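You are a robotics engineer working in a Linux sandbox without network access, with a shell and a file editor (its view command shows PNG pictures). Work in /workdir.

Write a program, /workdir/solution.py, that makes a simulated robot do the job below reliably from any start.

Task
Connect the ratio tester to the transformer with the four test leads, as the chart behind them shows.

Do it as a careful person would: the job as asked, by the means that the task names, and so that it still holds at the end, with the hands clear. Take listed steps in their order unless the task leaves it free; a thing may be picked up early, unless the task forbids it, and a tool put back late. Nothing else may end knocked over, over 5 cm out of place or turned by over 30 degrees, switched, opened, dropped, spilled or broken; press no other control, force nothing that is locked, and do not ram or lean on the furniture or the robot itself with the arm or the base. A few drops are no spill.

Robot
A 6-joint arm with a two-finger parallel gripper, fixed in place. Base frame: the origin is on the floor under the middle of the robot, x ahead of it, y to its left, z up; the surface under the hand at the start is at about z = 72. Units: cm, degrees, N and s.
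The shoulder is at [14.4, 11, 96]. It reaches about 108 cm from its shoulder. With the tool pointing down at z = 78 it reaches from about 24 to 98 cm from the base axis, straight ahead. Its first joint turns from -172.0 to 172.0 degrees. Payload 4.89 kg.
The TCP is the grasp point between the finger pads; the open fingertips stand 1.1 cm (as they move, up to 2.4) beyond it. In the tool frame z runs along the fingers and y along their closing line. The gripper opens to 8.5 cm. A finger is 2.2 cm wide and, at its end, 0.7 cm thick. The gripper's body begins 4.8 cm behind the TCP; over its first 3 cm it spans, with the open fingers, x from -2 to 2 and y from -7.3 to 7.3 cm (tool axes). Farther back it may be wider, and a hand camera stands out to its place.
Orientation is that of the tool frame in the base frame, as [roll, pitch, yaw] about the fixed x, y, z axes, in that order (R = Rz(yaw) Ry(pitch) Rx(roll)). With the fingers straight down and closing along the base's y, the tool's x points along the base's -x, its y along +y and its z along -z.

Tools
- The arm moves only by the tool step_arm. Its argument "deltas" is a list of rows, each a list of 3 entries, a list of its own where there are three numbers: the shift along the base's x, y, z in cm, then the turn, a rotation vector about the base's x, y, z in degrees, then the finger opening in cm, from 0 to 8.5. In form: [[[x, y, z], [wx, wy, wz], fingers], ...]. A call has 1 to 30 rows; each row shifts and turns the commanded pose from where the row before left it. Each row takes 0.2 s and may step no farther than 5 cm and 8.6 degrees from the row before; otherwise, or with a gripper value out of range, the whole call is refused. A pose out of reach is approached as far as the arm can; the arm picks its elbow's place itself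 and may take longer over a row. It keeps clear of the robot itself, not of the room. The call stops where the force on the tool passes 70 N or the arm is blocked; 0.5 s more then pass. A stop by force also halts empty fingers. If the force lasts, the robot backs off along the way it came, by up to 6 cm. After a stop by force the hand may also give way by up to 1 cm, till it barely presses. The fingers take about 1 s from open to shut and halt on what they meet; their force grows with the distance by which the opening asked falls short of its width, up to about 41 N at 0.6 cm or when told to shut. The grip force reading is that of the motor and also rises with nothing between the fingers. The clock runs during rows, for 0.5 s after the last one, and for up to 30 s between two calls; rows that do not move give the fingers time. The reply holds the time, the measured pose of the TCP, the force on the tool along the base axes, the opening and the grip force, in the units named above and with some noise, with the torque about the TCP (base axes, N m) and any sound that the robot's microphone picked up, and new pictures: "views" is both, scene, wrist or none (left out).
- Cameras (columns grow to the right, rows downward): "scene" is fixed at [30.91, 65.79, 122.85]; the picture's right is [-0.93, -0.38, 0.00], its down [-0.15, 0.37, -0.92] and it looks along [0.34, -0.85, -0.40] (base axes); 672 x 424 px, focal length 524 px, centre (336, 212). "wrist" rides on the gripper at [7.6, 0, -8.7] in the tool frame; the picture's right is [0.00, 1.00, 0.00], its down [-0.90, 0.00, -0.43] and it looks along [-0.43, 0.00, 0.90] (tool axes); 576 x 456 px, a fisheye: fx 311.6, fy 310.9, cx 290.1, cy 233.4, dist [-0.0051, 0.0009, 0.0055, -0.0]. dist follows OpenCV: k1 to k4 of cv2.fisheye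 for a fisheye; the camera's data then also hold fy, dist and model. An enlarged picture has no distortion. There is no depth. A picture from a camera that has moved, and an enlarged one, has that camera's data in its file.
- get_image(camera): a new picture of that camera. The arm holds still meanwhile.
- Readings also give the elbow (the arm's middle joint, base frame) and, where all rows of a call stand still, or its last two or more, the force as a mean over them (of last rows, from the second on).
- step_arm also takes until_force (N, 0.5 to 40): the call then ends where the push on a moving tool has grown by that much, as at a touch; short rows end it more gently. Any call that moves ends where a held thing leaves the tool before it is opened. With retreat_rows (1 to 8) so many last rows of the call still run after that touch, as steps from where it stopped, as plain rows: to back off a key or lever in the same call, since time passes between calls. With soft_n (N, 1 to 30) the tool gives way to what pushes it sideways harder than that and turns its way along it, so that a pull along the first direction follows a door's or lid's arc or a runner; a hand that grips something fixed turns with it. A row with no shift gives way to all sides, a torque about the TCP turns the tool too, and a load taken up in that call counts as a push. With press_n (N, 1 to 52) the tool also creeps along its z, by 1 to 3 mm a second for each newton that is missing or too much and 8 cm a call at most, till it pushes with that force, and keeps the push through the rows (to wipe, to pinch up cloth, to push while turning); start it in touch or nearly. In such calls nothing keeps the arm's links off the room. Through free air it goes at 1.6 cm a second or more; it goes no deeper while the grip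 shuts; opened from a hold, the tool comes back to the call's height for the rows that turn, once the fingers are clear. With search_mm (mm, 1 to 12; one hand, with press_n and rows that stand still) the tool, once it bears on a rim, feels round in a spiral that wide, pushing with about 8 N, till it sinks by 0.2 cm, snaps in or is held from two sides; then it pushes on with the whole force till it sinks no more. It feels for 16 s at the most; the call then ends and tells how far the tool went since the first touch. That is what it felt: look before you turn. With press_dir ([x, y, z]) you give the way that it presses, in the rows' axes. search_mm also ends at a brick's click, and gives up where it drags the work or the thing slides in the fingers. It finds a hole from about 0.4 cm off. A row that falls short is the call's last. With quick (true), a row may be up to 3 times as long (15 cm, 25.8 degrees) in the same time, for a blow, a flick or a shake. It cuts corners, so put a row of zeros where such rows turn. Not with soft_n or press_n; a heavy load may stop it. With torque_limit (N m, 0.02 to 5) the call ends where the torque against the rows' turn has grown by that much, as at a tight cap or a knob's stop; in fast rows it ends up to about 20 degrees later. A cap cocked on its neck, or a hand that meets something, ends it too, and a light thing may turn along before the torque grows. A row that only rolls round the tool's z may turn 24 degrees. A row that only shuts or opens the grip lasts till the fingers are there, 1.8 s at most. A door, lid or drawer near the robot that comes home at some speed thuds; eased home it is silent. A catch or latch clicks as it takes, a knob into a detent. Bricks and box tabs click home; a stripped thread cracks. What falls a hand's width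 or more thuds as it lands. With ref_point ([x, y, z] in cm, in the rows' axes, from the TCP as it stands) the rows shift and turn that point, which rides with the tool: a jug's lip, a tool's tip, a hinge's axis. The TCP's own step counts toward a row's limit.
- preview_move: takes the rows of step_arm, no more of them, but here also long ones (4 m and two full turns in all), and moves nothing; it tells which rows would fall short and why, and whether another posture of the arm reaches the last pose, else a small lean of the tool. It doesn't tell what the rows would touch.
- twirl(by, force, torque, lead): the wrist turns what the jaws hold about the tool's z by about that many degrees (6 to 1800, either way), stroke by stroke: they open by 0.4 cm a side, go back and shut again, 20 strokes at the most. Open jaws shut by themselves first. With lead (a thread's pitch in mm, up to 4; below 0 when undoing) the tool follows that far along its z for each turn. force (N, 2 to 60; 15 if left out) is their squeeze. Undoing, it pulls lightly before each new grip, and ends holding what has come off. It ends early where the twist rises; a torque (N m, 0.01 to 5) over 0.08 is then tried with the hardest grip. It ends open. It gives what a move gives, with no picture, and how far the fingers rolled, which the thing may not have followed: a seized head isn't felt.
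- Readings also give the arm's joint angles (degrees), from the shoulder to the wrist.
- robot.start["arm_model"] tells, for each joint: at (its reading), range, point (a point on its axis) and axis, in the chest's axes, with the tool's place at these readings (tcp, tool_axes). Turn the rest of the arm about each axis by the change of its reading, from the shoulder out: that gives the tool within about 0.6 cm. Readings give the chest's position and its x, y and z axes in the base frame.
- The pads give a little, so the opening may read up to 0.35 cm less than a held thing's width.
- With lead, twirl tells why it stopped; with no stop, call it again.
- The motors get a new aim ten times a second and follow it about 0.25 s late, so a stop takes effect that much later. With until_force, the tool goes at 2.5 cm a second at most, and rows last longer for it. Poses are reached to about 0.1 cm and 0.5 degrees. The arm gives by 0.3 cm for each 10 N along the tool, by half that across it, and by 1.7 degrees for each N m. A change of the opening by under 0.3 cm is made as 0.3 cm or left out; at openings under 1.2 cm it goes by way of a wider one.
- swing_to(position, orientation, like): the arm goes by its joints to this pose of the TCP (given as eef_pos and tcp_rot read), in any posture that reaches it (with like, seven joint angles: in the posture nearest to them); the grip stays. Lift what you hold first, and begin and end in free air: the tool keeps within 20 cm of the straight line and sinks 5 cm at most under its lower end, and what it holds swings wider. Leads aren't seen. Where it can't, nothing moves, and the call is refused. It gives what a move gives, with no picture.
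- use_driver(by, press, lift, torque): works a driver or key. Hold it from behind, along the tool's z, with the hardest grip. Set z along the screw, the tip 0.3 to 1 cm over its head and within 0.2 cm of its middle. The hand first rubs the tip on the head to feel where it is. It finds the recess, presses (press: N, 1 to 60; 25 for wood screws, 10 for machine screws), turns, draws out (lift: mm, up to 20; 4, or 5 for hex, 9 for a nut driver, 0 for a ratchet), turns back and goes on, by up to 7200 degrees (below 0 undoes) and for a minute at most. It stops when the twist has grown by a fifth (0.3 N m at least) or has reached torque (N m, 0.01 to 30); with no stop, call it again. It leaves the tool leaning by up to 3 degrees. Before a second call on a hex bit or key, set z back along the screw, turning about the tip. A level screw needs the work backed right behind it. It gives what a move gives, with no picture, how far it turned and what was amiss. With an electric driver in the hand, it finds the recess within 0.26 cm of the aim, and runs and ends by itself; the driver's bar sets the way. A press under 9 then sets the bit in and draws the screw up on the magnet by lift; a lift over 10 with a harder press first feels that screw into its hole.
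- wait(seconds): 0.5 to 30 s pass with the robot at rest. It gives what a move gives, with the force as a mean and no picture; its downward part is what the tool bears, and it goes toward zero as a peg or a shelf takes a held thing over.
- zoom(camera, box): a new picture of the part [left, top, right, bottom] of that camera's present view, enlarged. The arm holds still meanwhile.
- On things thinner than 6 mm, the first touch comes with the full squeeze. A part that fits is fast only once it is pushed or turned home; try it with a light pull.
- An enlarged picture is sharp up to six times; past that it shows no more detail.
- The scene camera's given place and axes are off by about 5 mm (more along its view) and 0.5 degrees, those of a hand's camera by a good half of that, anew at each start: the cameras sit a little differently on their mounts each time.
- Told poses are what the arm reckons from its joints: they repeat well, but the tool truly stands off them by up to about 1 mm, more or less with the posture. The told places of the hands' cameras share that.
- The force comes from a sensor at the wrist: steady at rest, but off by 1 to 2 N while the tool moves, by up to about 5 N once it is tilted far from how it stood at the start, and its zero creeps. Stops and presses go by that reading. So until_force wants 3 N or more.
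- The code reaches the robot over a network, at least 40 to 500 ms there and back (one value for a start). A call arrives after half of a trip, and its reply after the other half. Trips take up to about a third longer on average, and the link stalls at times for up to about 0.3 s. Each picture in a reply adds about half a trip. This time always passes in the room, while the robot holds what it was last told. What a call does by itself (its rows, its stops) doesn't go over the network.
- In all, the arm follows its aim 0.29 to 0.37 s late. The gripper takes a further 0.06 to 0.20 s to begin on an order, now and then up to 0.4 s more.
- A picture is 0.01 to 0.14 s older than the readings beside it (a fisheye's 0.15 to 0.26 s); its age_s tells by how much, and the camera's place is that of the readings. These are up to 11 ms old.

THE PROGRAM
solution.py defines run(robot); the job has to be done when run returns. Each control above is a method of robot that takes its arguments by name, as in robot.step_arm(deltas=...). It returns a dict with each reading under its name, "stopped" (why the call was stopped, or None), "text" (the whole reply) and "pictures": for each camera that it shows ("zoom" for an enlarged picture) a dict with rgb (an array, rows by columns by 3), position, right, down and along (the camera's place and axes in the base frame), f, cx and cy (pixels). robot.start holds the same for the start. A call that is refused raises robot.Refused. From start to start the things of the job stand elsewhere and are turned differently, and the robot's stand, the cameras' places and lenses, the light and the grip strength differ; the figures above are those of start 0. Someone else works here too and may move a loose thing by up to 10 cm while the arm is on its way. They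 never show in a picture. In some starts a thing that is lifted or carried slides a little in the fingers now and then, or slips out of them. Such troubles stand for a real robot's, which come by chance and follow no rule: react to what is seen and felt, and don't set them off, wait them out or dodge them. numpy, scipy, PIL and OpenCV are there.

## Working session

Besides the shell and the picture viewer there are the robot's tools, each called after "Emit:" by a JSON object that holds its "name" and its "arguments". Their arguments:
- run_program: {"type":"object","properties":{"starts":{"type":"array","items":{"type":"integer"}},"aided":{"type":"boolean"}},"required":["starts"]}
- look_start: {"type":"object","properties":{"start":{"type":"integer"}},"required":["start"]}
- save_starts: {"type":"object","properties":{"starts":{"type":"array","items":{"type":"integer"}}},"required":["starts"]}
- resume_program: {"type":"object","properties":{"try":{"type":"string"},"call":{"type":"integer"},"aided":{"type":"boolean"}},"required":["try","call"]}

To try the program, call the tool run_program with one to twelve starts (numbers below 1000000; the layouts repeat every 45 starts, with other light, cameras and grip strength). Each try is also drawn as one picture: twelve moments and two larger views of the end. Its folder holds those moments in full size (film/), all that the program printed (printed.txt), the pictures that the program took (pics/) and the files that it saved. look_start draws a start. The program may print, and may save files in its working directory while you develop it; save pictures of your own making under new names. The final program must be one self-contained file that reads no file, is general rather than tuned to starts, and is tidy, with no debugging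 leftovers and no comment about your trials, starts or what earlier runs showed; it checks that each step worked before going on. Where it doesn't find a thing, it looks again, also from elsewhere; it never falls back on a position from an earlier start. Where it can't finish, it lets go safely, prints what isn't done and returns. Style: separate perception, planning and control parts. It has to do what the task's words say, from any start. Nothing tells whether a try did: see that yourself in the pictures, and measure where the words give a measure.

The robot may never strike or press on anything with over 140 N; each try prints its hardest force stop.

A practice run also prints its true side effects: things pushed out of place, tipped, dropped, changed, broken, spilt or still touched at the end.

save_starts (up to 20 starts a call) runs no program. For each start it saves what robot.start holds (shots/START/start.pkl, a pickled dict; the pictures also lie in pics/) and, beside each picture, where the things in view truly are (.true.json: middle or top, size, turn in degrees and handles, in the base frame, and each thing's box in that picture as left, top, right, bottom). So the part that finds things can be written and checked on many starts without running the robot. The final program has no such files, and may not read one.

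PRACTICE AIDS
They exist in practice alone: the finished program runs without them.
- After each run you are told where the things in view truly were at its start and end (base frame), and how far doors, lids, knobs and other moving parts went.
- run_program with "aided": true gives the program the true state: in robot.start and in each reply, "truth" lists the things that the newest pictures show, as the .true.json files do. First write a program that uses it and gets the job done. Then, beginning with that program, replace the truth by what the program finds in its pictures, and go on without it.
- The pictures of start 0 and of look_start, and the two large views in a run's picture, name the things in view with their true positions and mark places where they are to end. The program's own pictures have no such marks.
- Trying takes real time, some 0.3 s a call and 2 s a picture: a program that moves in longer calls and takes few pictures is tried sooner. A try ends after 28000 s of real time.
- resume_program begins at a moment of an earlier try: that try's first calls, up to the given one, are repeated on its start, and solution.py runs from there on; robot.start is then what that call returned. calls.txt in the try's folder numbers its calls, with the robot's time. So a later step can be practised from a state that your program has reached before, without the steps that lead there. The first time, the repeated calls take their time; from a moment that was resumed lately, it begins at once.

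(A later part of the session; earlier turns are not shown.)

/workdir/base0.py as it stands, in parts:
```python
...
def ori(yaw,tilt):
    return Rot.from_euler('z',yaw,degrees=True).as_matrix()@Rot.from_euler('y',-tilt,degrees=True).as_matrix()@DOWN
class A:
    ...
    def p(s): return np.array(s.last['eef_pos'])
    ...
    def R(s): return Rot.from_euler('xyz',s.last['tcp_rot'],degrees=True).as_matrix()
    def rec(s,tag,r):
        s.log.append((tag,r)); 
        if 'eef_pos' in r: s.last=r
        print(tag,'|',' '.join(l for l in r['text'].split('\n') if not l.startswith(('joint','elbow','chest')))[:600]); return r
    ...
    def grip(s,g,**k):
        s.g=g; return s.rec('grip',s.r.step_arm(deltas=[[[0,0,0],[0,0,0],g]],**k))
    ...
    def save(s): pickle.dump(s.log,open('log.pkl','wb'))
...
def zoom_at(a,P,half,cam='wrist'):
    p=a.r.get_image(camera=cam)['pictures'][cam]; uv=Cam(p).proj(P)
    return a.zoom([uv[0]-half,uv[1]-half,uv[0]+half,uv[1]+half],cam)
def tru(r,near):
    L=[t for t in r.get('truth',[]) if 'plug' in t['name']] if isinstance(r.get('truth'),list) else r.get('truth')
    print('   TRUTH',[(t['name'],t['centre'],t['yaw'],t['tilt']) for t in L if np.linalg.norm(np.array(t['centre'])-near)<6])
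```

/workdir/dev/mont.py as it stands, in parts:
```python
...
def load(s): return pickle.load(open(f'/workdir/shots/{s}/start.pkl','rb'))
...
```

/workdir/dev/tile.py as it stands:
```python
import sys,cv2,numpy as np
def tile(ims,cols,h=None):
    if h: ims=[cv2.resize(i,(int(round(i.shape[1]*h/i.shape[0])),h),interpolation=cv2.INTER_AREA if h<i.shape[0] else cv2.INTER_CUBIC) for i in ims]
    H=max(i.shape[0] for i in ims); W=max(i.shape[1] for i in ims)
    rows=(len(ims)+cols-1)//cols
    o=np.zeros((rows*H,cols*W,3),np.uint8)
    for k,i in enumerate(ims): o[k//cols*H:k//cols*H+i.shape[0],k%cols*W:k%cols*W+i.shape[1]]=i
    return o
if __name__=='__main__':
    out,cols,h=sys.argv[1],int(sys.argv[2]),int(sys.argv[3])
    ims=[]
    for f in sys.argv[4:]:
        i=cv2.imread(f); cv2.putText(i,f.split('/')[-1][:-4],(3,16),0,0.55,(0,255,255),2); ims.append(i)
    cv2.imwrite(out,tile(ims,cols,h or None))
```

Emit:
{"name": "resume_program", "arguments": {"try": "runs/006_start0", "call": 34, "aided": true}}

```text
start 0: the program ran to its end; ended at 68 s after 32 calls; force stops 0; side effects: none; picture: runs/007_start0/film.png
truly, at the start (base frame, cm): red test lead middle [58.7, 15.7, 72.2]; red plug middle [70.6, 18.3, 72.6], turned -105.0 degrees; red plug middle [67.8, 7.5, 72.6], turned -105.0 degrees; black test lead middle [51.5, -7.0, 72.2]; black plug middle [62.8, -2.4, 72.6], turned -94.0 degrees; black plug middle [61.9, -13.6, 72.6], turned -94.0 degrees; yellow test lead middle [51.0, -22.5, 72.2]; yellow plug middle [62.3, -17.6, 72.6], turned -94.0 degrees; yellow plug middle [61.4, -28.8, 72.6], turned -94.0 degrees; blue test lead middle [47.4, -42.5, 72.2]; blue plug middle [58.9, -38.4, 72.6], turned -98.0 degrees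; blue plug middle [57.4, -49.5, 72.6], turned -98.0 degrees
truly, at the end (base frame, cm): red test lead middle [58.7, 15.7, 72.2]; red plug middle [70.6, 18.3, 72.6], turned -105.0 degrees; red plug middle [67.8, 7.5, 72.6], turned -105.0 degrees; black test lead middle [54.8, -6.1, 72.2]; black plug middle [70.3, -0.1, 72.6], turned -92.0 degrees; black plug middle [61.9, -13.6, 72.6], turned -94.0 degrees; yellow test lead middle [51.0, -22.5, 72.2]; yellow plug middle [62.3, -17.6, 72.6], turned -94.0 degrees; yellow plug middle [61.4, -28.8, 72.6], turned -94.0 degrees; blue test lead middle [47.4, -42.5, 72.2]; blue plug middle [58.9, -38.4, 72.6], turned -98.0 degrees; blue plug middle [57.4, -49.5, 72.6], turned -98.0 degrees
: 41.9 eef_pos: [69.69, 1.06, 79.36] tcp_rot: [179.7, 19.7, 179.9] contact_force: [-5.6, 1.4, 1.1] wrist_torque: [-0.1, 0.05, -0.01] width: 1.29 finger_force: 40.8
zoom | 4.33 times; it has an f, cx and cy of its own
zoom | 6.06 times; it has an f, cx and cy of its own
   TRUTH [('black plug', [70.8, 1.1, 77.2], -90.0, 89)]
row | clock: 46.0 eef_pos: [69.7, 1.07, 79.37] tcp_rot: [179.8, 19.4, 179.8] contact_force: [-10.6, 0.5, 2.5] wrist_torque: [-0.2, 0.14, -0.08] width: 1.29 finger_force: 40.9
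row | clock: 47.3 eef_pos: [69.71, 1.07, 79.39] tcp_rot: [179.7, 19.1, 179.8] contact_force: [-17.9, 0.0, 3.4] wrist_torque: [-0.15, 0.23, -0.08] width: 1.29 finger_force: 41.3
row | clock: 48.7 eef_pos: [69.73, 1.07, 79.41] tcp_rot: [179.7, 18.8, 179.8] contact_force: [-24.5, -0.1, 4.7] wrist_torque: [-0.13, 0.35, -0.06] width: 1.29 finger_force: 40.6
zoom | 4.32 times; it has an f, cx and cy of its own
zoom | 6.06 times; it has an f, cx and cy of its own
   TRUTH [('black plug', [70.8, 1.1, 77.2], -90.0, 88)]
row | clock: 52.8 eef_pos: [69.73, 1.08, 79.4] tcp_rot: [179.7, 18.6, 179.8] contact_force: [-31.3, 0.0, 8.1] wrist_torque: [-0.12, 0.44, -0.05] width: 1.29 finger_force: 41.0
row | clock: 54.1 eef_pos: [69.73, 1.08, 79.41] tcp_rot: [179.8, 18.4, 179.7] contact_force: [-34.2, -1.3, 8.5] wrist_torque: [-0.13, 0.42, -0.09] width: 1.29 finger_force: 41.2
row | clock: 55.4 eef_pos: [69.75, 1.08, 79.43] tcp_rot: [179.8, 18.1, 179.7] contact_force: [-40.7, -1.1, 9.5] wrist_torque: [-0.14, 0.57, -0.09] width: 1.29 finger_force: 41.4
zoom | 4.32 times; it has an f, cx and cy of its own
zoom | 6.06 times; it has an f, cx and cy of its own
   TRUTH [('black plug', [70.8, 1.1, 77.2], -90.0, 88)]
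row | clock: 59.2 eef_pos: [69.81, 1.08, 79.43] tcp_rot: [179.7, 17.7, 179.8] contact_force: [-46.4, -1.4, 9.6] wrist_torque: [-0.07, 0.71, -0.07] width: 1.29 finger_force: 40.9
zoom | 4.31 times; it has an f, cx and cy of its own
zoom | 6.06 times; it has an f, cx and cy of its own
   TRUTH [('black plug', [70.8, 1.1, 77.2], -90.0, 88)]
grip | clock: 64.6 eef_pos: [69.79, 1.16, 79.29] tcp_rot: [179.7, 17.7, 179.8] contact_force: [-0.3, 1.1, 0.2] mean force: [-0.53, 0.96, 0.49] wrist_torque: [-0.16, -0.03, -0.04] width: 2.48 finger_force: 0.1
row | clock: 66.1 eef_pos: [69.2, 1.03, 83.33] tcp_rot: [179.9, 20.0, 179.8] contact_force: [-0.1, 0.9, 0.3] wrist_torque: [-0.09, 0.01, -0.07] width: 2.48 finger_force: 0.1
zoom | 6.06 times; it has an f, cx and cy of its own
   TRUTH []
```

```bash
cd /workdir; head -5 runs/007_start0/printed.txt | cut -c1-200; python3 dev/tile.py dev/out/a.png 4 330 $(ls runs/007_start0/pics/*zoom.png | sed -n '1,2p;7,8p')
```

```text
w | clock: 36.7 eef_pos: [68.21, 1.06, 79.36] tcp_rot: [179.7, 19.9, 179.9] contact_force: [-0.2, 0.8, 0.4] mean force: [-0.36, 0.69, 0.43] wrist_torque: [-0.11, 0.01, -0.04] width: 1.29 finger_force:
row | clock: 38.0 eef_pos: [69.26, 1.05, 79.36] tcp_rot: [179.7, 19.9, 179.9] contact_force: [-0.2, 1.1, 1.0] wrist_torque: [-0.16, 0.03, -0.05] width: 1.29 finger_force: 40.5
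row | clock: 39.2 eef_pos: [69.43, 1.11, 79.35] tcp_rot: [179.7, 19.9, 179.9] contact_force: [-0.2, 1.3, 0.1] wrist_torque: [-0.2, -0.01, -0.07] width: 1.29 finger_force: 40.9
row | clock: 40.6 eef_pos: [69.61, 1.03, 79.37] tcp_rot: [179.7, 20.0, 179.9] contact_force: [-0.6, 1.1, 0.2] wrist_torque: [-0.15, -0.05, -0.03] width: 1.29 finger_force: 40.6
row | clock: 41.9 eef_pos: [69.69, 1.06, 79.36] tcp_rot: [179.7, 19.7, 179.9] contact_force: [-5.6, 1.4, 1.1] wrist_torque: [-0.1, 0.05, -0.01] width: 1.29 finger_force: 40.8
```

View /workdir/dev/out/a.png

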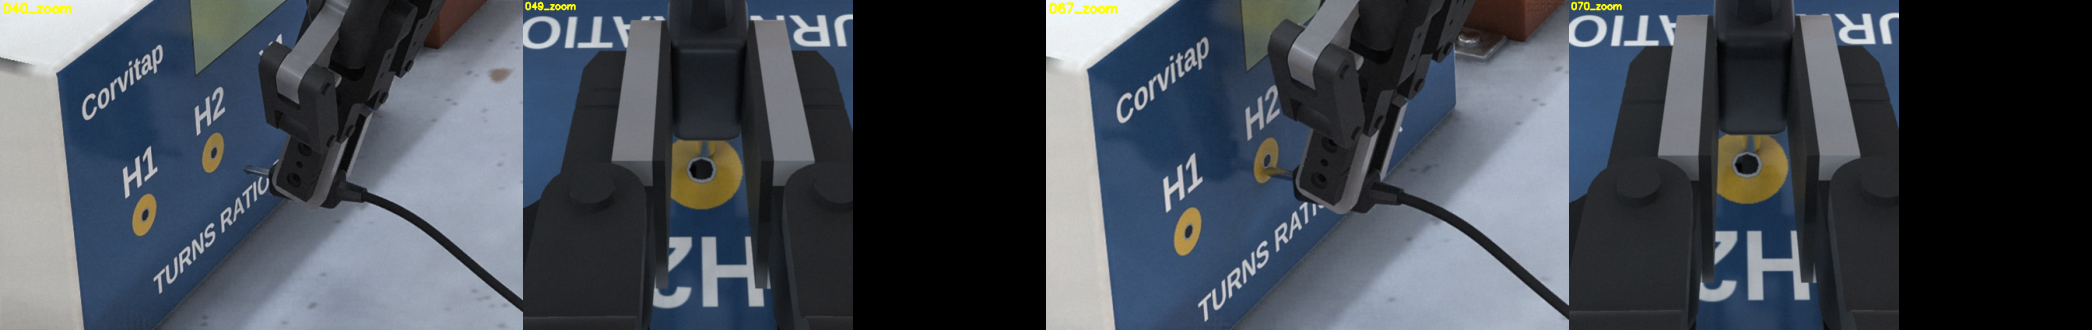

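```bash
cd /workdir; cp base0.py solution.py; cat >> solution.py <<'E'
def run(robot):
    a=A.__new__(A); a.r=robot; a.log=[]; a.g=0; a.rec('w',robot.wait(seconds=0.5))
    def row(d,n=1,**k):
        r=robot.step_arm(deltas=[[d,[0,0,0],a.g]]*n,**k); a.last=r; return r
    def to(p):
        for _ in range(2): row(list(np.array(p)-a.p))
    for dy,dz in [(0,.1),(0,.2),(0,.3),(0,.4),(0,.5),(0,.6),(-.3,.3),(-.2,.3),(-.1,.3),(.1,.3),(.2,.3)]:
        to([69.3,1.06+dy,79.36+dz]); p0=a.p
        r=row([0.1,0,0],8,until_force=4)
        print(dy,dz,p0,r['eef_pos'],r['contact_force'],r['stopped'])
        row([69.2-a.p[0],0,0])
    to([69.3,1.03,79.66])
    for i in range(20):
        r=row([0.2,0,0]); print(r['eef_pos'],r['tcp_rot'],r['contact_force'],r['wrist_torque'],[l for l in r['text'].split('\n') if 'sound' in l or 'heard' in l], set(r)-set(robot.start))
        if abs(r['contact_force'][0])>48: break
    zoom_at(a,a.p+[2,0,-2],60); r=zoom_at(a,a.p+[2,0,-2],35,'scene'); tru(r,a.p)
    row([-0.2,0,0],6); print(a.last['text'])
    a.grip(2.5); r=zoom_at(a,[71,1,77],35,'scene'); tru(r,a.p); zoom_at(a,a.p+[2,0,-2],60);  row([-1,0,2],2); r=zoom_at(a,[71,1,77],35,'scene'); tru(r,a.p)
    a.save()
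E
```

```text
(no output)
```

Emit:
{"name": "resume_program", "arguments": {"try": "runs/006_start0", "call": 34, "aided": true}}

```text
start 0: the program ran to its end; ended at 147 s after 80 calls; force stops 0; side effects: none; picture: runs/008_start0/film.png
truly, at the start (base frame, cm): red test lead middle [58.7, 15.7, 72.2]; red plug middle [70.6, 18.3, 72.6], turned -105.0 degrees; red plug middle [67.8, 7.5, 72.6], turned -105.0 degrees; black test lead middle [51.5, -7.0, 72.2]; black plug middle [62.8, -2.4, 72.6], turned -94.0 degrees; black plug middle [61.9, -13.6, 72.6], turned -94.0 degrees; yellow test lead middle [51.0, -22.5, 72.2]; yellow plug middle [62.3, -17.6, 72.6], turned -94.0 degrees; yellow plug middle [61.4, -28.8, 72.6], turned -94.0 degrees; blue test lead middle [47.4, -42.5, 72.2]; blue plug middle [58.9, -38.4, 72.6], turned -98.0 degrees; blue plug middle [57.4, -49.5, 72.6], turned -98.0 degrees
truly, at the end (base frame, cm): red test lead middle [58.7, 15.7, 72.2]; red plug middle [70.6, 18.3, 72.6], turned -105.0 degrees; red plug middle [67.8, 7.5, 72.6], turned -105.0 degrees; black test lead middle [55.7, -5.9, 73.0]; black plug middle [72.2, 1.0, 77.5], turned -90.0 degrees; black plug middle [61.9, -13.6, 72.6], turned -94.0 degrees; yellow test lead middle [51.0, -22.5, 72.2]; yellow plug middle [62.3, -17.6, 72.6], turned -94.0 degrees; yellow plug middle [61.4, -28.8, 72.6], turned -94.0 degrees; blue test lead middle [47.4, -42.5, 72.2]; blue plug middle [58.9, -38.4, 72.6], turned -98.0 degrees; blue plug middle [57.4, -49.5, 72.6], turned -98.0 degrees
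 the tool's z of"}
[70.96, 1.0, 79.72] [179.8, 19.5, 179.6] [-11.8, -1.5, 1.0] [-0.08, 0.15, -0.07] ['heard: snap'] {"joints allow a turn about the tool's z of", 'heard'}
[71.08, 0.99, 79.71] [179.9, 19.5, 179.6] [-13.8, -3.3, 1.7] [-0.1, 0.15, -0.08] [] {"joints allow a turn about the tool's z of"}
[71.09, 0.98, 79.72] [179.9, 19.3, 179.7] [-20.2, -3.3, 3.2] [-0.08, 0.2, 0.01] [] {"joints allow a turn about the tool's z of"}
[71.09, 0.97, 79.73] [179.9, 19.1, 179.8] [-26.9, -3.0, 4.3] [-0.11, 0.29, 0.06] [] {"joints allow a turn about the tool's z of"}
[71.1, 0.97, 79.74] [179.9, 18.9, 179.8] [-33.2, -5.2, 4.9] [-0.12, 0.35, 0.07] [] {"joints allow a turn about the tool's z of"}
[71.12, 0.97, 79.75] [179.9, 18.6, 179.8] [-37.2, -3.9, 5.3] [-0.13, 0.37, 0.07] [] {"joints allow a turn about the tool's z of"}
[71.16, 0.99, 79.73] [179.8, 18.1, 179.8] [-43.4, -3.5, 6.7] [-0.12, 0.57, 0.03] [] {"joints allow a turn about the tool's z of"}
[71.27, 1.02, 79.69] [179.9, 17.8, 179.7] [-46.1, -5.5, 6.1] [-0.14, 0.75, 0.02] [] {"joints allow a turn about the tool's z of"}
[71.43, 0.99, 79.68] [179.9, 17.4, 179.7] [-47.8, -3.9, 6.4] [-0.19, 0.8, 0.0] [] {"joints allow a turn about the tool's z of"}
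[71.58, 1.0, 79.65] [179.8, 17.4, 179.7] [-47.8, -3.9, 6.7] [-0.2, 0.82, 0.01] [] {"joints allow a turn about the tool's z of"}
[71.67, 1.01, 79.77] [-179.9, 17.6, 179.9] [-53.1, -2.8, 9.9] [-0.4, 0.75, -0.01] [] {"joints allow a turn about the tool's z of"}
zoom | 4.41 times; it has an f, cx and cy of its own
zoom | 6.06 times; it has an f, cx and cy of its own
   TRUTH [('black plug', [72.2, 1.0, 77.5], -90.0, 90)]
clock: 138.9
eef_pos: [71.61, 1.01, 79.73]
tcp_rot: [179.8, 19.1, 179.7]
contact_force: [-16.7, -3.0, 2.0]
wrist_torque: [-0.25, 0.35, -0.05]
width: 1.33
finger_force: 41.2
joint angles: [-12.5, 34.1, 0.0, 110.2, 162.9, 85.9, -11.5]
elbow: [29.39, -4.49, 131.21]
joints allow a turn about the tool's z of: [180.0, -160.0]
chest position: [-0.04, -0.02, 96.0]
chest axes: [[1.0, 0.0, 0.0004], [0.0, 1.0, 0.0001], [-0.0004, -0.0001, 1.0]]
grip | clock: 141.4 eef_pos: [71.61, 1.0, 79.73] tcp_rot: [179.8, 19.1, 179.8] contact_force: [-0.1, 1.0, 0.4] mean force: [-0.41, 0.79, 0.31] wrist_torque: [-0.12, 0.01, -0.06] width: 2.48 finger_force: 0.1
zoom | 6.06 times; it has an f, cx and cy of its own
   TRUTH [('black plug', [72.2, 1.0, 77.5], -90.0, 91)]
zoom | 4.41 times; it has an f, cx and cy of its own
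zoom | 6.06 times; it has an f, cx and cy of its own
   TRUTH []
```

```bash
cd /workdir; cut -c1-220 runs/008_start0/printed.txt; python3 dev/tile.py dev/out/a.png 3 330 $(ls runs/008_start0/pics/*zoom.png | tail -5)
```

```text
w | clock: 36.7 eef_pos: [68.21, 1.06, 79.36] tcp_rot: [179.7, 19.9, 179.9] contact_force: [-0.2, 0.8, 0.4] mean force: [-0.36, 0.69, 0.43] wrist_torque: [-0.11, 0.01, -0.04] width: 1.29 finger_force: 40.6
0 0.1 [69.32  1.05 79.5 ] [69.71, 1.04, 79.53] [-0.4, 0.8, 0.4] stopped in row 7: the force on the tool changed by as much as was asked; the commanded pose now lies on the row's line, as far along as the tool got
0 0.2 [69.32  1.14 79.6 ] [69.76, 1.08, 79.63] [-0.8, 1.5, 0.3] stopped in row 7: the force on the tool changed by as much as was asked; the commanded pose now lies on the row's line, as far along as the tool got
0 0.3 [69.32  1.01 79.72] [70.02, 0.96, 79.72] [-1.1, -0.3, 0.0] stopped in row 8: the force on the tool changed by as much as was asked; the commanded pose now lies on the row's line, as far along as the tool got
0 0.4 [69.29  1.07 79.76] [69.85, 1.02, 79.72] [-0.9, 0.0, 0.0] stopped in row 8: the force on the tool changed by as much as was asked; the commanded pose now lies on the row's line, as far along as the tool got
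0 0.5 [69.37  1.06 79.93] [69.72, 1.11, 79.84] [-0.9, 1.1, -0.1] stopped in row 7: the force on the tool changed by as much as was asked; the commanded pose now lies on the row's line, as far along as the tool got
0 0.6 [69.28  1.02 80.04] [69.69, 1.09, 79.99] [-0.5, 0.7, 0.5] stopped in row 7: the force on the tool changed by as much as was asked; the commanded pose now lies on the row's line, as far along as the tool got
-0.3 0.3 [69.36  0.75 79.65] [69.7, 0.81, 79.66] [-1.0, 1.8, 0.8] stopped in row 7: the force on the tool changed by as much as was asked; the commanded pose now lies on the row's line, as far along as the tool got
-0.2 0.3 [69.31  0.9  79.61] [69.76, 0.9, 79.65] [-0.4, 0.8, 0.7] stopped in row 7: the force on the tool changed by as much as was asked; the commanded pose now lies on the row's line, as far along as the tool got
-0.1 0.3 [69.32  0.9  79.64] [69.86, 0.94, 79.66] [-0.8, 1.1, 0.4] stopped in row 8: the force on the tool changed by as much as was asked; the commanded pose now lies on the row's line, as far along as the tool got
0.1 0.3 [69.32  1.18 79.65] [69.76, 1.1, 79.67] [-0.5, 0.9, 0.3] stopped in row 8: the force on the tool changed by as much as was asked; the commanded pose now lies on the row's line, as far along as the tool got
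0.2 0.3 [69.32  1.3  79.76] [69.69, 1.29, 79.73] [-0.2, 0.9, 0.2] stopped in row 6: the force on the tool changed by as much as was asked; the commanded pose now lies on the row's line, as far along as the tool got
[69.49, 0.99, 79.68] [179.8, 19.7, 179.8] [-0.8, 0.7, 0.3] [-0.1, -0.07, -0.04] [] {"joints allow a turn about the tool's z of"}
[69.72, 1.01, 79.69] [179.8, 19.7, 179.8] [-0.8, 1.0, 0.8] [-0.12, -0.06, -0.05] [] {"joints allow a turn about the tool's z of"}
[69.9, 1.02, 79.69] [179.8, 19.9, 179.6] [-1.7, -1.4, 0.5] [-0.15, -0.01, -0.14] [] {"joints allow a turn about the tool's z of"}
[70.06, 1.02, 79.69] [179.8, 19.9, 179.5] [-2.3, -1.7, 0.1] [-0.18, 0.06, -0.17] [] {"joints allow a turn about the tool's z of"}
[70.16, 1.03, 79.69] [179.8, 19.8, 179.5] [-5.4, -1.8, 0.9] [-0.17, -0.03, -0.16] [] {"joints allow a turn about the tool's z of"}
[70.36, 1.01, 79.69] [179.8, 19.8, 179.6] [-4.1, -2.5, 0.8] [-0.08, 0.09, -0.11] [] {"joints allow a turn about the tool's z of"}
[70.49, 0.99, 79.7] [179.8, 19.7, 179.6] [-7.5, -0.6, 1.0] [-0.22, 0.04, -0.13] [] {"joints allow a turn about the tool's z of"}
[70.61, 1.01, 79.72] [179.8, 19.6, 179.6] [-10.6, -1.9, 1.8] [-0.15, 0.19, -0.13] [] {"joints allow a turn about the tool's z of"}
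[70.77, 1.0, 79.73] [179.9, 19.5, 179.5] [-11.7, -2.8, 1.2] [-0.1, 0.1, -0.12] [] {"joints allow a turn about the tool's z of"}
[70.96, 1.0, 79.72] [179.8, 19.5, 179.6] [-11.8, -1.5, 1.0] [-0.08, 0.15, -0.07] ['heard: snap'] {"joints allow a turn about the tool's z of", 'heard'}
[71.08, 0.99, 79.71] [179.9, 19.5, 179.6] [-13.8, -3.3, 1.7] [-0.1, 0.15, -0.08] [] {"joints allow a turn about the tool's z of"}
[71.09, 0.98, 79.72] [179.9, 19.3, 179.7] [-20.2, -3.3, 3.2] [-0.08, 0.2, 0.01] [] {"joints allow a turn about the tool's z of"}
[71.09, 0.97, 79.73] [179.9, 19.1, 179.8] [-26.9, -3.0, 4.3] [-0.11, 0.29, 0.06] [] {"joints allow a turn about the tool's z of"}
[71.1, 0.97, 79.74] [179.9, 18.9, 179.8] [-33.2, -5.2, 4.9] [-0.12, 0.35, 0.07] [] {"joints allow a turn about the tool's z of"}
[71.12, 0.97, 79.75] [179.9, 18.6, 179.8] [-37.2, -3.9, 5.3] [-0.13, 0.37, 0.07] [] {"joints allow a turn about the tool's z of"}
[71.16, 0.99, 79.73] [179.8, 18.1, 179.8] [-43.4, -3.5, 6.7] [-0.12, 0.57, 0.03] [] {"joints allow a turn about the tool's z of"}
[71.27, 1.02, 79.69] [179.9, 17.8, 179.7] [-46.1, -5.5, 6.1] [-0.14, 0.75, 0.02] [] {"joints allow a turn about the tool's z of"}
[71.43, 0.99, 79.68] [179.9, 17.4, 179.7] [-47.8, -3.9, 6.4] [-0.19, 0.8, 0.0] [] {"joints allow a turn about the tool's z of"}
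[71.58, 1.0, 79.65] [179.8, 17.4, 179.7] [-47.8, -3.9, 6.7] [-0.2, 0.82, 0.01] [] {"joints allow a turn about the tool's z of"}
[71.67, 1.01, 79.77] [-179.9, 17.6, 179.9] [-53.1, -2.8, 9.9] [-0.4, 0.75, -0.01] [] {"joints allow a turn about the tool's z of"}
zoom | 4.41 times; it has an f, cx and cy of its own
zoom | 6.06 times; it has an f, cx and cy of its own
   TRUTH [('black plug', [72.2, 1.0, 77.5], -90.0, 90)]
clock: 138.9
eef_pos: [71.61, 1.01, 79.73]
tcp_rot: [179.8, 19.1, 179.7]
contact_force: [-16.7, -3.0, 2.0]
wrist_torque: [-0.25, 0.35, -0.05]
width: 1.33
finger_force: 41.2
joint angles: [-12.5, 34.1, 0.0, 110.2, 162.9, 85.9, -11.5]
elbow: [29.39, -4.49, 131.21]
joints allow a turn about the tool's z of: [180.0, -160.0]
chest position: [-0.04, -0.02, 96.0]
chest axes: [[1.0, 0.0, 0.0004], [0.0, 1.0, 0.0001], [-0.0004, -0.0001, 1.0]]
grip | clock: 141.4 eef_pos: [71.61, 1.0, 79.73] tcp_rot: [179.8, 19.1, 179.8] contact_force: [-0.1, 1.0, 0.4] mean force: [-0.41, 0.79, 0.31] wrist_torque: [-0.12, 0.01, -0.06] width: 2.48 finger_force: 0.1
zoom | 6.06 times; it has an f, cx and cy of its own
   TRUTH [('black plug', [72.2, 1.0, 77.5], -90.0, 91)]
zoom | 4.41 times; it has an f, cx and cy of its own
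zoom | 6.06 times; it has an f, cx and cy of its own
   TRUTH []
```

```bash
cd /workdir; cp base0.py solution.py; cat >> solution.py <<'E'
def run(robot):
    a=A.__new__(A); a.r=robot; a.log=[]; a.g=0; a.last=robot.wait(seconds=0.5)
    def row(d,n=1,w=[0,0,0],**k):
        r=robot.step_arm(deltas=[[d,w,a.g]]*n,**k); a.last=r; return r
    tipT=a.R.T@(np.array([72.03,1.06,77.17])-a.p)
    def to(tip,R):
        for _ in range(2):
            w=Rot.from_matrix(R@a.R.T).as_rotvec(degrees=True)
            row(list((np.array(tip)-R@tipT-a.p)/2),2,list(w/2))
    for dy,dz,dp,dyaw in [(0,0,0,0),(.15,0,0,0),(0,-.25,0,0),(-.25,.25,0,0),(0,0,4,0),(0,0,-8,0),(0,0,0,4)]:
        to([73.2,1.0+dy,77.5+dz],ori(dyaw,20+dp)); p0=a.p; t0=a.last['clock']
        r=row([0,0,0],3,press_n=25,search_mm=5,press_dir=[1,0,0])
        print(dy,dz,dp,dyaw,'tip',np.round(a.p+a.R@tipT,2),r['tcp_rot'],r['contact_force'],round(r['clock']-t0,1),r['stopped'],r.get('heard'),{k:r[k] for k in set(r)-set(robot.start) if 'joint' not in k})
        r=row([-0.5,0,0],6); print('   out',r['eef_pos'],r['contact_force'],r['width'],r['stopped'],r.get('heard'))
        r=robot.get_image(camera='wrist'); tru(r,a.p); print('   exp',np.round(a.p+a.R@tipT,2))
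E
```

```text
(no output)
```

Emit:
{"name": "resume_program", "arguments": {"try": "runs/006_start0", "call": 34, "aided": true}}

```text
start 0: the program ran to its end; ended at 121 s after 36 calls; force stops 0; side effects: rt black lead a is still touched; picture: runs/009_start0/film.png
truly, at the start (base frame, cm): red test lead middle [58.7, 15.7, 72.2]; red plug middle [70.6, 18.3, 72.6], turned -105.0 degrees; red plug middle [67.8, 7.5, 72.6], turned -105.0 degrees; black test lead middle [51.5, -7.0, 72.2]; black plug middle [62.8, -2.4, 72.6], turned -94.0 degrees; black plug middle [61.9, -13.6, 72.6], turned -94.0 degrees; yellow test lead middle [51.0, -22.5, 72.2]; yellow plug middle [62.3, -17.6, 72.6], turned -94.0 degrees; yellow plug middle [61.4, -28.8, 72.6], turned -94.0 degrees; blue test lead middle [47.4, -42.5, 72.2]; blue plug middle [58.9, -38.4, 72.6], turned -98.0 degrees; blue plug middle [57.4, -49.5, 72.6], turned -98.0 degrees
truly, at the end (base frame, cm): red test lead middle [58.7, 15.7, 72.2]; red plug middle [70.6, 18.3, 72.6], turned -105.0 degrees; red plug middle [67.8, 7.5, 72.6], turned -105.0 degrees; black test lead middle [54.4, -6.1, 73.1]; black plug middle [68.8, 0.9, 77.5], turned -87.0 degrees; black plug middle [61.9, -13.6, 72.6], turned -95.0 degrees; yellow test lead middle [51.0, -22.5, 72.2]; yellow plug middle [62.3, -17.6, 72.6], turned -94.0 degrees; yellow plug middle [61.4, -28.8, 72.6], turned -94.0 degrees; blue test lead middle [47.4, -42.5, 72.2]; blue plug middle [58.9, -38.4, 72.6], turned -98.0 degrees; blue plug middle [57.4, -49.5, 72.6], turned -98.0 degrees
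 [-7.98, 0.66, 0.88], 'stopped in row 3': 'it sank and bears again, or is held from two sides; the commanded pose is now the measured one'}
   out [67.79, 0.94, 79.8] [0.7, 1.1, 0.0] 1.29 None None
   TRUTH [('black plug', [68.9, 1.0, 77.6], -89.0, 87)]
   exp [71.52  1.   77.46]
-0.25 0.25 0 0 tip [74.6   0.98 77.49] [179.3, 17.8, -179.6] [-2.7, 0.9, -0.2] 5.7 stopped in row 3: it sank and bears again, or is held from two sides; the commanded pose is now the measured one None {'the tool went since the first touch': [1.18, 0.2, -0.09], 'mean force': [-7.73, 1.11, 1.22], 'stopped in row 3': 'it sank and bears again, or is held from two sides; the commanded pose is now the measured one'}
   out [67.92, 0.92, 79.83] [0.8, 0.9, 0.5] 1.29 None None
   TRUTH [('black plug', [69.0, 1.0, 77.6], -89.0, 88)]
   exp [71.65  0.98 77.5 ]
0 0 4 0 tip [74.88  1.   77.49] [-179.7, 18.5, -179.9] [-0.8, -0.7, 0.4] 5.5 stopped in row 3: it sank and bears again, or is held from two sides; the commanded pose is now the measured one snap {'heard': 'snap', 'mean force': [-9.11, 0.63, 2.23], 'stopped in row 3': 'it sank and bears again, or is held from two sides; the commanded pose is now the measured one', 'the tool went since the first touch': [1.14, 0.01, 0.33]}
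   out [68.2, 0.99, 79.74] [0.3, 1.1, 0.5] 1.29 None pop
   TRUTH [('black plug', [69.3, 1.0, 77.5], -90.0, 89)]
   exp [71.97  0.97 77.46]
0 0 -8 0 tip [73.98  0.98 77.39] [-179.7, 9.2, -179.8] [-2.4, 1.4, 0.0] 9.5 stopped in row 3: it sank and bears again, or is held from two sides; the commanded pose is now the measured one None {'the tool went since the first touch': [0.26, 0.02, 0.05], 'mean force': [-9.55, 0.87, -0.28], 'stopped in row 3': 'it sank and bears again, or is held from two sides; the commanded pose is now the measured one'}
   out [67.67, 1.03, 80.22] [0.1, 0.0, 0.8] 1.29 None None
   TRUTH [('black plug', [68.3, 1.0, 77.9], -90.0, 80)]
   exp [71.02  1.   77.36]
0 0 0 4 tip [74.44  1.02 77.35] [179.2, 15.8, -177.4] [-2.0, 1.5, -0.3] 6.8 stopped in row 3: it sank and bears again, or is held from two sides; the commanded pose is now the measured one None {'the tool went since the first touch': [0.63, 0.07, 0.16], 'mean force': [-10.62, 1.0, 1.25], 'stopped in row 3': 'it sank and bears again, or is held from two sides; the commanded pose is now the measured one'}
   out [67.8, 0.78, 79.82] [0.7, 0.3, 0.4] 1.29 None None
   TRUTH [('black plug', [68.7, 0.9, 77.5], -87.0, 88)]
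   exp [71.45  0.99 77.36]
```

```bash
cd /workdir; ls runs; cut -c1-420 runs/$(ls runs | tail -1)/printed.txt
```

```text
002_start1
005_start0
006_start0
007_start0
008_start0
009_start0
0 0 0 0 tip [74.66  0.96 77.43] [-179.0, 17.1, 179.9] [-1.7, 0.0, -0.8] 4.9 stopped in row 3: it sank and bears again, or is held from two sides; the commanded pose is now the measured one None {'the tool went since the first touch': [0.75, 0.03, 0.11], 'mean force': [-7.59, 0.02, 1.16], 'stopped in row 3': 'it sank and bears again, or is held from two sides; the commanded pose is now the measured one'}
   out [68.0, 1.0, 79.8] [0.0, 0.4, 0.0] 1.29 None None
   TRUTH [('black plug', [69.0, 1.0, 77.5], -90.0, 86)]
   exp [71.71  0.92 77.43]
0.15 0 0 0 tip [74.64  0.96 77.52] [-178.8, 18.6, -179.7] [-0.8, 1.4, -0.6] 4.0 stopped in row 3: it sank and bears again, or is held from two sides; the commanded pose is now the measured one None {'the tool went since the first touch': [1.01, -0.02, 0.04], 'mean force': [-6.96, 0.2, 1.43], 'stopped in row 3': 'it sank and bears again, or is held from two sides; the commanded pose is now the measured one'}
   out [67.87, 1.05, 79.74] [0.4, 0.5, 0.7] 1.29 None None
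   TRUTH [('black plug', [69.0, 1.0, 77.5], -90.0, 87)]
   exp [71.64  0.98 77.46]
0 -0.25 0 0 tip [74.53  0.97 77.5 ] [179.5, 17.7, -179.4] [-1.2, 0.7, -2.0] 6.4 stopped in row 3: it sank and bears again, or is held from two sides; the commanded pose is now the measured one None {'the tool went since the first touch': [1.14, -0.09, 0.39], 'mean force': [-7.98, 0.66, 0.88], 'stopped in row 3': 'it sank and bears again, or is held from two sides; the commanded pose is now the measured one'}
   out [67.79, 0.94, 79.8] [0.7, 1.1, 0.0] 1.29 None None
   TRUTH [('black plug', [68.9, 1.0, 77.6], -89.0, 87)]
   exp [71.52  1.   77.46]
-0.25 0.25 0 0 tip [74.6   0.98 77.49] [179.3, 17.8, -179.6] [-2.7, 0.9, -0.2] 5.7 stopped in row 3: it sank and bears again, or is held from two sides; the commanded pose is now the measured one None {'the tool went since the first touch': [1.18, 0.2, -0.09], 'mean force': [-7.73, 1.11, 1.22], 'stopped in row 3': 'it sank and bears again, or is held from two sides; the commanded pose is now the measured one'}
   out [67.92, 0.92, 79.83] [0.8, 0.9, 0.5] 1.29 None None
   TRUTH [('black plug', [69.0, 1.0, 77.6], -89.0, 88)]
   exp [71.65  0.98 77.5 ]
0 0 4 0 tip [74.88  1.   77.49] [-179.7, 18.5, -179.9] [-0.8, -0.7, 0.4] 5.5 stopped in row 3: it sank and bears again, or is held from two sides; the commanded pose is now the measured one snap {'heard': 'snap', 'mean force': [-9.11, 0.63, 2.23], 'stopped in row 3': 'it sank and bears again, or is held from two sides; the commanded pose is now the measured one', 'the tool went since the first touch': [1.14, 0.01, 0.
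   out [68.2, 0.99, 79.74] [0.3, 1.1, 0.5] 1.29 None pop
   TRUTH [('black plug', [69.3, 1.0, 77.5], -90.0, 89)]
   exp [71.97  0.97 77.46]
0 0 -8 0 tip [73.98  0.98 77.39] [-179.7, 9.2, -179.8] [-2.4, 1.4, 0.0] 9.5 stopped in row 3: it sank and bears again, or is held from two sides; the commanded pose is now the measured one None {'the tool went since the first touch': [0.26, 0.02, 0.05], 'mean force': [-9.55, 0.87, -0.28], 'stopped in row 3': 'it sank and bears again, or is held from two sides; the commanded pose is now the measured one'}
   out [67.67, 1.03, 80.22] [0.1, 0.0, 0.8] 1.29 None None
   TRUTH [('black plug', [68.3, 1.0, 77.9], -90.0, 80)]
   exp [71.02  1.   77.36]
0 0 0 4 tip [74.44  1.02 77.35] [179.2, 15.8, -177.4] [-2.0, 1.5, -0.3] 6.8 stopped in row 3: it sank and bears again, or is held from two sides; the commanded pose is now the measured one None {'the tool went since the first touch': [0.63, 0.07, 0.16], 'mean force': [-10.62, 1.0, 1.25], 'stopped in row 3': 'it sank and bears again, or is held from two sides; the commanded pose is now the measured one'}
   out [67.8, 0.78, 79.82] [0.7, 0.3, 0.4] 1.29 None None
   TRUTH [('black plug', [68.7, 0.9, 77.5], -87.0, 88)]
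   exp [71.45  0.99 77.36]
```

```bash
cd /workdir; mkdir -p src; cat > src/a_head.py <<'E'
"""Connect the ratio tester to the transformer with the four test leads.

Units are cm, degrees and N, in the robot's base frame unless said otherwise.
The file has four parts: geometry, perception, planning and control.
"""
import itertools
from dataclasses import dataclass

import cv2
import numpy as np
from scipy.optimize import least_squares
from scipy.spatial.transform import Rotation

# The chart: lead colour -> (tester terminal, transformer terminal).
CHART = {
    "red": ("H1", "PRIMARY 230"),
    "black": ("H2", "PRIMARY 0"),
    "yellow": ("X1", "SECONDARY 12"),
    "blue": ("X2", "SECONDARY 0"),
}
# The terminals of each instrument, from left to right as one faces it.
TERMINALS = {
    "tester": ("H1", "H2", "X1", "X2"),
    "transformer": ("PRIMARY 0", "PRIMARY 115", "PRIMARY 230",
                    "SECONDARY 0", "SECONDARY 12", "SECONDARY 24"),
}

BENCH_Z = 72.0
SOCKET_HEIGHT = 5.5          # over the bench; a first guess, triangulated afterwards
DISC_RADIUS = 0.83           # the brass-coloured disc round a socket

# A plug's frame: origin in the middle of its body, x toward the pin, z up.
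PLUG_HALF_LENGTH = 1.4
PLUG_HALF_WIDTH = 0.65
SLEEVE_END = -2.6
PIN_TIP = 2.8

UP = np.array([0.0, 0.0, 1.0])


# ======================================================================
# Geometry
# ======================================================================

def unit(v):
    v = np.asarray(v, float)
    return v / (np.linalg.norm(v, axis=-1, keepdims=True) + 1e-12)


def turn(yaw=0.0, pitch=0.0, roll=0.0):
    return Rotation.from_euler("xyz", [roll, pitch, yaw], degrees=True).as_matrix()


def wrap(angle):
    return (angle + 180.0) % 360.0 - 180.0


def hand_axes(yaw, tilt):
    """Fingers pointing down and leaning by tilt toward yaw; the camera trails behind."""
    return turn(yaw, -tilt) @ np.diag([-1.0, 1.0, -1.0])


@dataclass
class Pose:
    """A frame: its origin and its axes as the columns of a matrix."""
    origin: np.ndarray
    axes: np.ndarray

    def place(self, points):
        return np.asarray(points, float) @ self.axes.T + self.origin

    def local(self, points):
        return (np.asarray(points, float) - self.origin) @ self.axes

    def __matmul__(self, other):
        return Pose(self.place(other.origin), self.axes @ other.axes)

    def inverse(self):
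        return Pose(-self.origin @ self.axes, self.axes.T)

    def shifted(self, by):
        return Pose(self.origin + by, self.axes)

    @property
    def yaw(self):
        return float(np.degrees(np.arctan2(self.axes[1, 0], self.axes[0, 0])))


class View:
    """A picture with its camera model; mount is the camera's offset along its own axes."""

    def __init__(self, picture, mount=(0.0, 0.0, 0.0), hand=None):
        self.picture, self.hand = picture, hand
        self.rgb = np.asarray(picture["rgb"])[..., :3].astype(np.float32)
        u, _, vt = np.linalg.svd([picture["right"], picture["down"], picture["along"]])
        self.axes = u @ vt
        self.eye = np.asarray(picture["position"], float) + np.asarray(mount) @ self.axes
        self.focal = np.array([picture["f"], picture.get("fy", picture["f"])])
        self.centre = np.array([picture["cx"], picture["cy"]]) - 0.5
        self.fisheye = picture["dist"] if picture.get("model") == "fisheye" else None

    def _stretch(self, angle):
        return 1.0 + sum(k * angle ** (2 * i + 2) for i, k in enumerate(self.fisheye))

    def project(self, points):
        q = (np.asarray(points, float) - self.eye) @ self.axes.T
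        if self.fisheye is None:
            flat = q[..., :2] / np.maximum(q[..., 2:], 1e-3)
        else:
            radius = np.linalg.norm(q[..., :2], axis=-1, keepdims=True) + 1e-9
            angle = np.minimum(np.arctan2(radius, q[..., 2:]), 1.5)
            flat = q[..., :2] / radius * angle * self._stretch(angle)
        return flat * self.focal + self.centre

    def rays(self, pixels):
        flat = (np.asarray(pixels, float) - self.centre) / self.focal
        if self.fisheye is None:
            q = np.concatenate([flat, np.ones_like(flat[..., :1])], -1)
        else:
            bent = np.linalg.norm(flat, axis=-1, keepdims=True) + 1e-9
            angle = bent
            for _ in range(5):
                angle = bent / self._stretch(angle)
            q = np.concatenate([flat / bent * np.sin(angle), np.cos(angle)], -1)
        return unit(q) @ self.axes

    def on_plane(self, pixels, point, normal):
        rays = self.rays(pixels)
        return self.eye + rays * ((point - self.eye) @ normal / (rays @ normal))[..., None]

    def shows(self, pixels, margin=2):
        height, width = self.rgb.shape[:2]
        inside = ((pixels >= margin) & (pixels <= (width - 1 - margin, height - 1 - margin))).all(-1)
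        if self.fisheye is not None:
            inside &= np.linalg.norm((pixels - self.centre) / self.focal, axis=-1) < 1.0
        return inside


def sample(image, pixels):
    """Bilinear samples of an image at an array (rows, columns, 2) of pixels."""
    pixels = np.asarray(pixels, np.float32)
    return cv2.remap(image, pixels[..., 0], pixels[..., 1], cv2.INTER_LINEAR,
                     borderMode=cv2.BORDER_REPLICATE)

E
cat > src/b_sockets.py <<'E'

# ======================================================================
# Perception: instruments
# ======================================================================

@dataclass
class Panel:
    """An instrument's front. Its frame lies between its sockets, x pointing into it."""
    name: str
    frame: Pose
    sockets: dict


def brassiness(rgb):
    red, green, blue = np.moveaxis(rgb, -1, 0)
    return (np.minimum(red, 1.15 * green) - blue) / (rgb.max(-1) + 15.0)


def find_discs(view):
    """Whole socket discs in a picture, as (instrument, pixel of the middle)."""
    brass = brassiness(cv2.GaussianBlur(view.rgb, (0, 0), 0.6))
    outlines, _ = cv2.findContours((brass > 0.33).astype(np.uint8), cv2.RETR_LIST,
                                   cv2.CHAIN_APPROX_NONE)
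    angles = np.linspace(0, 2 * np.pi, 32, endpoint=False)
    discs = []
    for outline in outlines:
        if len(outline) < 14:
            continue
        middle, size, slant = cv2.fitEllipse(outline)
        if min(size) < 3.5 or min(size) < 0.35 * max(size):
            continue
        spokes = (np.c_[np.cos(angles), np.sin(angles)] * (np.array(size) / 2 + 0.5)) @ turn(slant)[:2, :2].T
        circles = middle + np.array([0.0, 0.7, 1.4])[:, None, None] * spokes
        hole, disc, around = sample(brass, circles)
        if not view.shows(circles[2]).all() or disc.min() < 0.25 or hole[0] > 0.85 * disc.mean():
            continue
        red, green, blue = sample(view.rgb, circles)[2].T
        if np.mean(blue > 1.25 * red) > 0.7:
            name = "tester"
        elif np.mean((red > 1.2 * blue) & (red > 1.2 * green)) > 0.7:
            name = "transformer"
        else:
            continue
        if np.mean(around > 0.33) < 0.1:
            discs.append((name, disc_middle(view, np.array(middle), spokes)))
    return discs


def disc_middle(view, middle, spokes):
    """The disc's middle to a fraction of a pixel, from where its green falls off outward."""
    steps = np.linspace(0.65, 1.35, 29)
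    green = sample(view.rgb, middle + steps[None, :, None] * spokes[:, None])[..., 1]
    fall = np.maximum(-np.diff(green, axis=1), 0.0) ** 2 + 1e-9
    reach = fall @ (steps[1:] + steps[:-1]) / 2 / fall.sum(1)
    rim = middle + reach[:, None] * spokes
    return np.array(cv2.fitEllipse(rim.astype(np.float32))[0])


def rough_sockets(views, name):
    """Places of one instrument's sockets from left to right, taking their height as known."""
    groups = []
    for view in views:
        for kind, pixel in find_discs(view):
            if kind != name:
                continue
            point = view.on_plane(pixel, UP * (BENCH_Z + SOCKET_HEIGHT), UP)
            group = next((g for g in groups if np.linalg.norm(g[0][0] - point) < 2.0), None)
            if group is None:
                groups.append(group := [])
            group.append((point, view, pixel))
    return sorted(groups, key=lambda g: -g[0][0][1])

E
cat > dev/t_rings.py <<'E'
import pickle,sys
exec(open('src/a_head.py').read()+open('src/b_sockets.py').read())
import json
for s in range(50):
    d=pickle.load(open(f'shots/{s}/start.pkl','rb'))
    o=[]
    for cam in ('wrist','scene'):
        v=View(d['pictures'][cam])
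        for n in TERMINALS:
            g=rough_sockets([v],n)
            if g: o.append(f"{cam[0]}{n[:2]} x{np.median([q[0][0][0] for q in g]):.0f}:"+','.join(f'{q[0][0][1]:.0f}' for q in g))
    print(s,' | '.join(o))
E
python3 dev/t_rings.py
```

```text
0 
1 
2 
3 
4 
5 
6 
7 
8 
9 
10 
11 
12 
13 
14 
15 
16 
17 
18 
19 
20 
21 
22 
23 
24 
25 
26 
27 
28 
29 str x223:-5
30 
31 
32 
33 
34 
35 
36 
37 
38 
39 
40 
41 
42 
43 
44 
45 
46 
47 
48 
49 
```

```bash
cd /workdir; cat > dev/t1.py <<'E'
import pickle,sys
exec(open('src/a_head.py').read()+open('src/b_sockets.py').read())
np.set_printoptions(precision=2,suppress=True,linewidth=200)
d=pickle.load(open(f'shots/0/start.pkl','rb'))
v=View(d['pictures']['wrist'])
b=brassiness(cv2.GaussianBlur(v.rgb,(0,0),0.6))
print(b[294:306,354:367]); print(v.rgb[300,354:367]); print(b[294:306,239:252])
ims=[]
for s,(x,y) in [(0,(230,280)),(2,(270,240)),(6,(290,340)),(8,(250,270))]:
    ims.append(cv2.resize(pickle.load(open(f'shots/{s}/start.pkl','rb'))['pictures']['wrist']['rgb'][y:y+40,x:x+170,::-1],None,fx=5,fy=5,interpolation=0))
cv2.imwrite('dev/out/a.png',np.vstack(ims))
E
python3 dev/t1.py
```

```text
[[-0.51 -0.5  -0.48 -0.46 -0.46 -0.45 -0.46 -0.48 -0.49 -0.5  -0.51 -0.51 -0.52]
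 [-0.49 -0.45 -0.4  -0.35 -0.32 -0.31 -0.33 -0.39 -0.43 -0.46 -0.49 -0.5  -0.51]
 [-0.43 -0.33 -0.21 -0.11 -0.06 -0.05 -0.09 -0.17 -0.26 -0.34 -0.41 -0.46 -0.49]
 [-0.31 -0.12  0.06  0.16  0.2   0.2   0.17  0.11  0.02 -0.11 -0.26 -0.38 -0.46]
 [-0.16  0.09  0.24  0.32  0.34  0.35  0.33  0.29  0.24  0.14 -0.04 -0.25 -0.41]
 [-0.06  0.19  0.33  0.4   0.44  0.46  0.44  0.39  0.35  0.27  0.13 -0.12 -0.35]
 [-0.06  0.18  0.33  0.4   0.45  0.48  0.47  0.43  0.39  0.32  0.19 -0.06 -0.32]
 [-0.17  0.08  0.25  0.34  0.38  0.4   0.4   0.38  0.35  0.28  0.14 -0.1  -0.34]
 [-0.32 -0.13  0.07  0.19  0.25  0.28  0.28  0.28  0.24  0.16 -0.01 -0.22 -0.4 ]
 [-0.43 -0.32 -0.18 -0.04  0.05  0.09  0.1   0.08  0.03 -0.09 -0.23 -0.36 -0.45]
 [-0.46 -0.39 -0.31 -0.23 -0.18 -0.15 -0.15 -0.17 -0.23 -0.3  -0.37 -0.42 -0.43]
 [-0.42 -0.35 -0.28 -0.24 -0.22 -0.22 -0.24 -0.27 -0.3  -0.34 -0.36 -0.37 -0.35]]
[[103. 113. 109.]
 [141. 140. 109.]
 [162. 151. 100.]
 [164. 148.  89.]
 [144. 126.  68.]
 [118. 101.  49.]
 [113.  99.  48.]
 [139. 124.  70.]
 [162. 147.  90.]
 [165. 154. 104.]
 [146. 143. 112.]
 [103. 113. 109.]
 [ 67.  88. 108.]]
[[0.17 0.18 0.19 0.19 0.18 0.19 0.19 0.18 0.18 0.18 0.17 0.18 0.19]
 [0.18 0.19 0.21 0.22 0.23 0.22 0.22 0.2  0.19 0.18 0.17 0.18 0.19]
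 [0.22 0.24 0.27 0.29 0.31 0.3  0.29 0.27 0.24 0.21 0.19 0.18 0.18]
 [0.3  0.33 0.35 0.36 0.37 0.37 0.36 0.35 0.31 0.27 0.23 0.19 0.18]
 [0.37 0.4  0.41 0.41 0.41 0.41 0.41 0.41 0.39 0.34 0.27 0.21 0.19]
 [0.42 0.44 0.45 0.45 0.45 0.44 0.44 0.45 0.42 0.37 0.31 0.25 0.21]
 [0.45 0.47 0.46 0.47 0.48 0.47 0.46 0.46 0.44 0.38 0.32 0.26 0.22]
 [0.45 0.47 0.47 0.47 0.48 0.47 0.46 0.46 0.43 0.38 0.32 0.25 0.21]
 [0.44 0.46 0.47 0.46 0.45 0.45 0.44 0.43 0.41 0.36 0.29 0.22 0.18]
 [0.4  0.43 0.44 0.43 0.42 0.42 0.41 0.4  0.37 0.31 0.24 0.2  0.17]
 [0.33 0.36 0.37 0.37 0.37 0.36 0.35 0.33 0.3  0.24 0.2  0.18 0.17]
 [0.24 0.25 0.26 0.27 0.27 0.27 0.27 0.24 0.21 0.19 0.17 0.17 0.18]]
```

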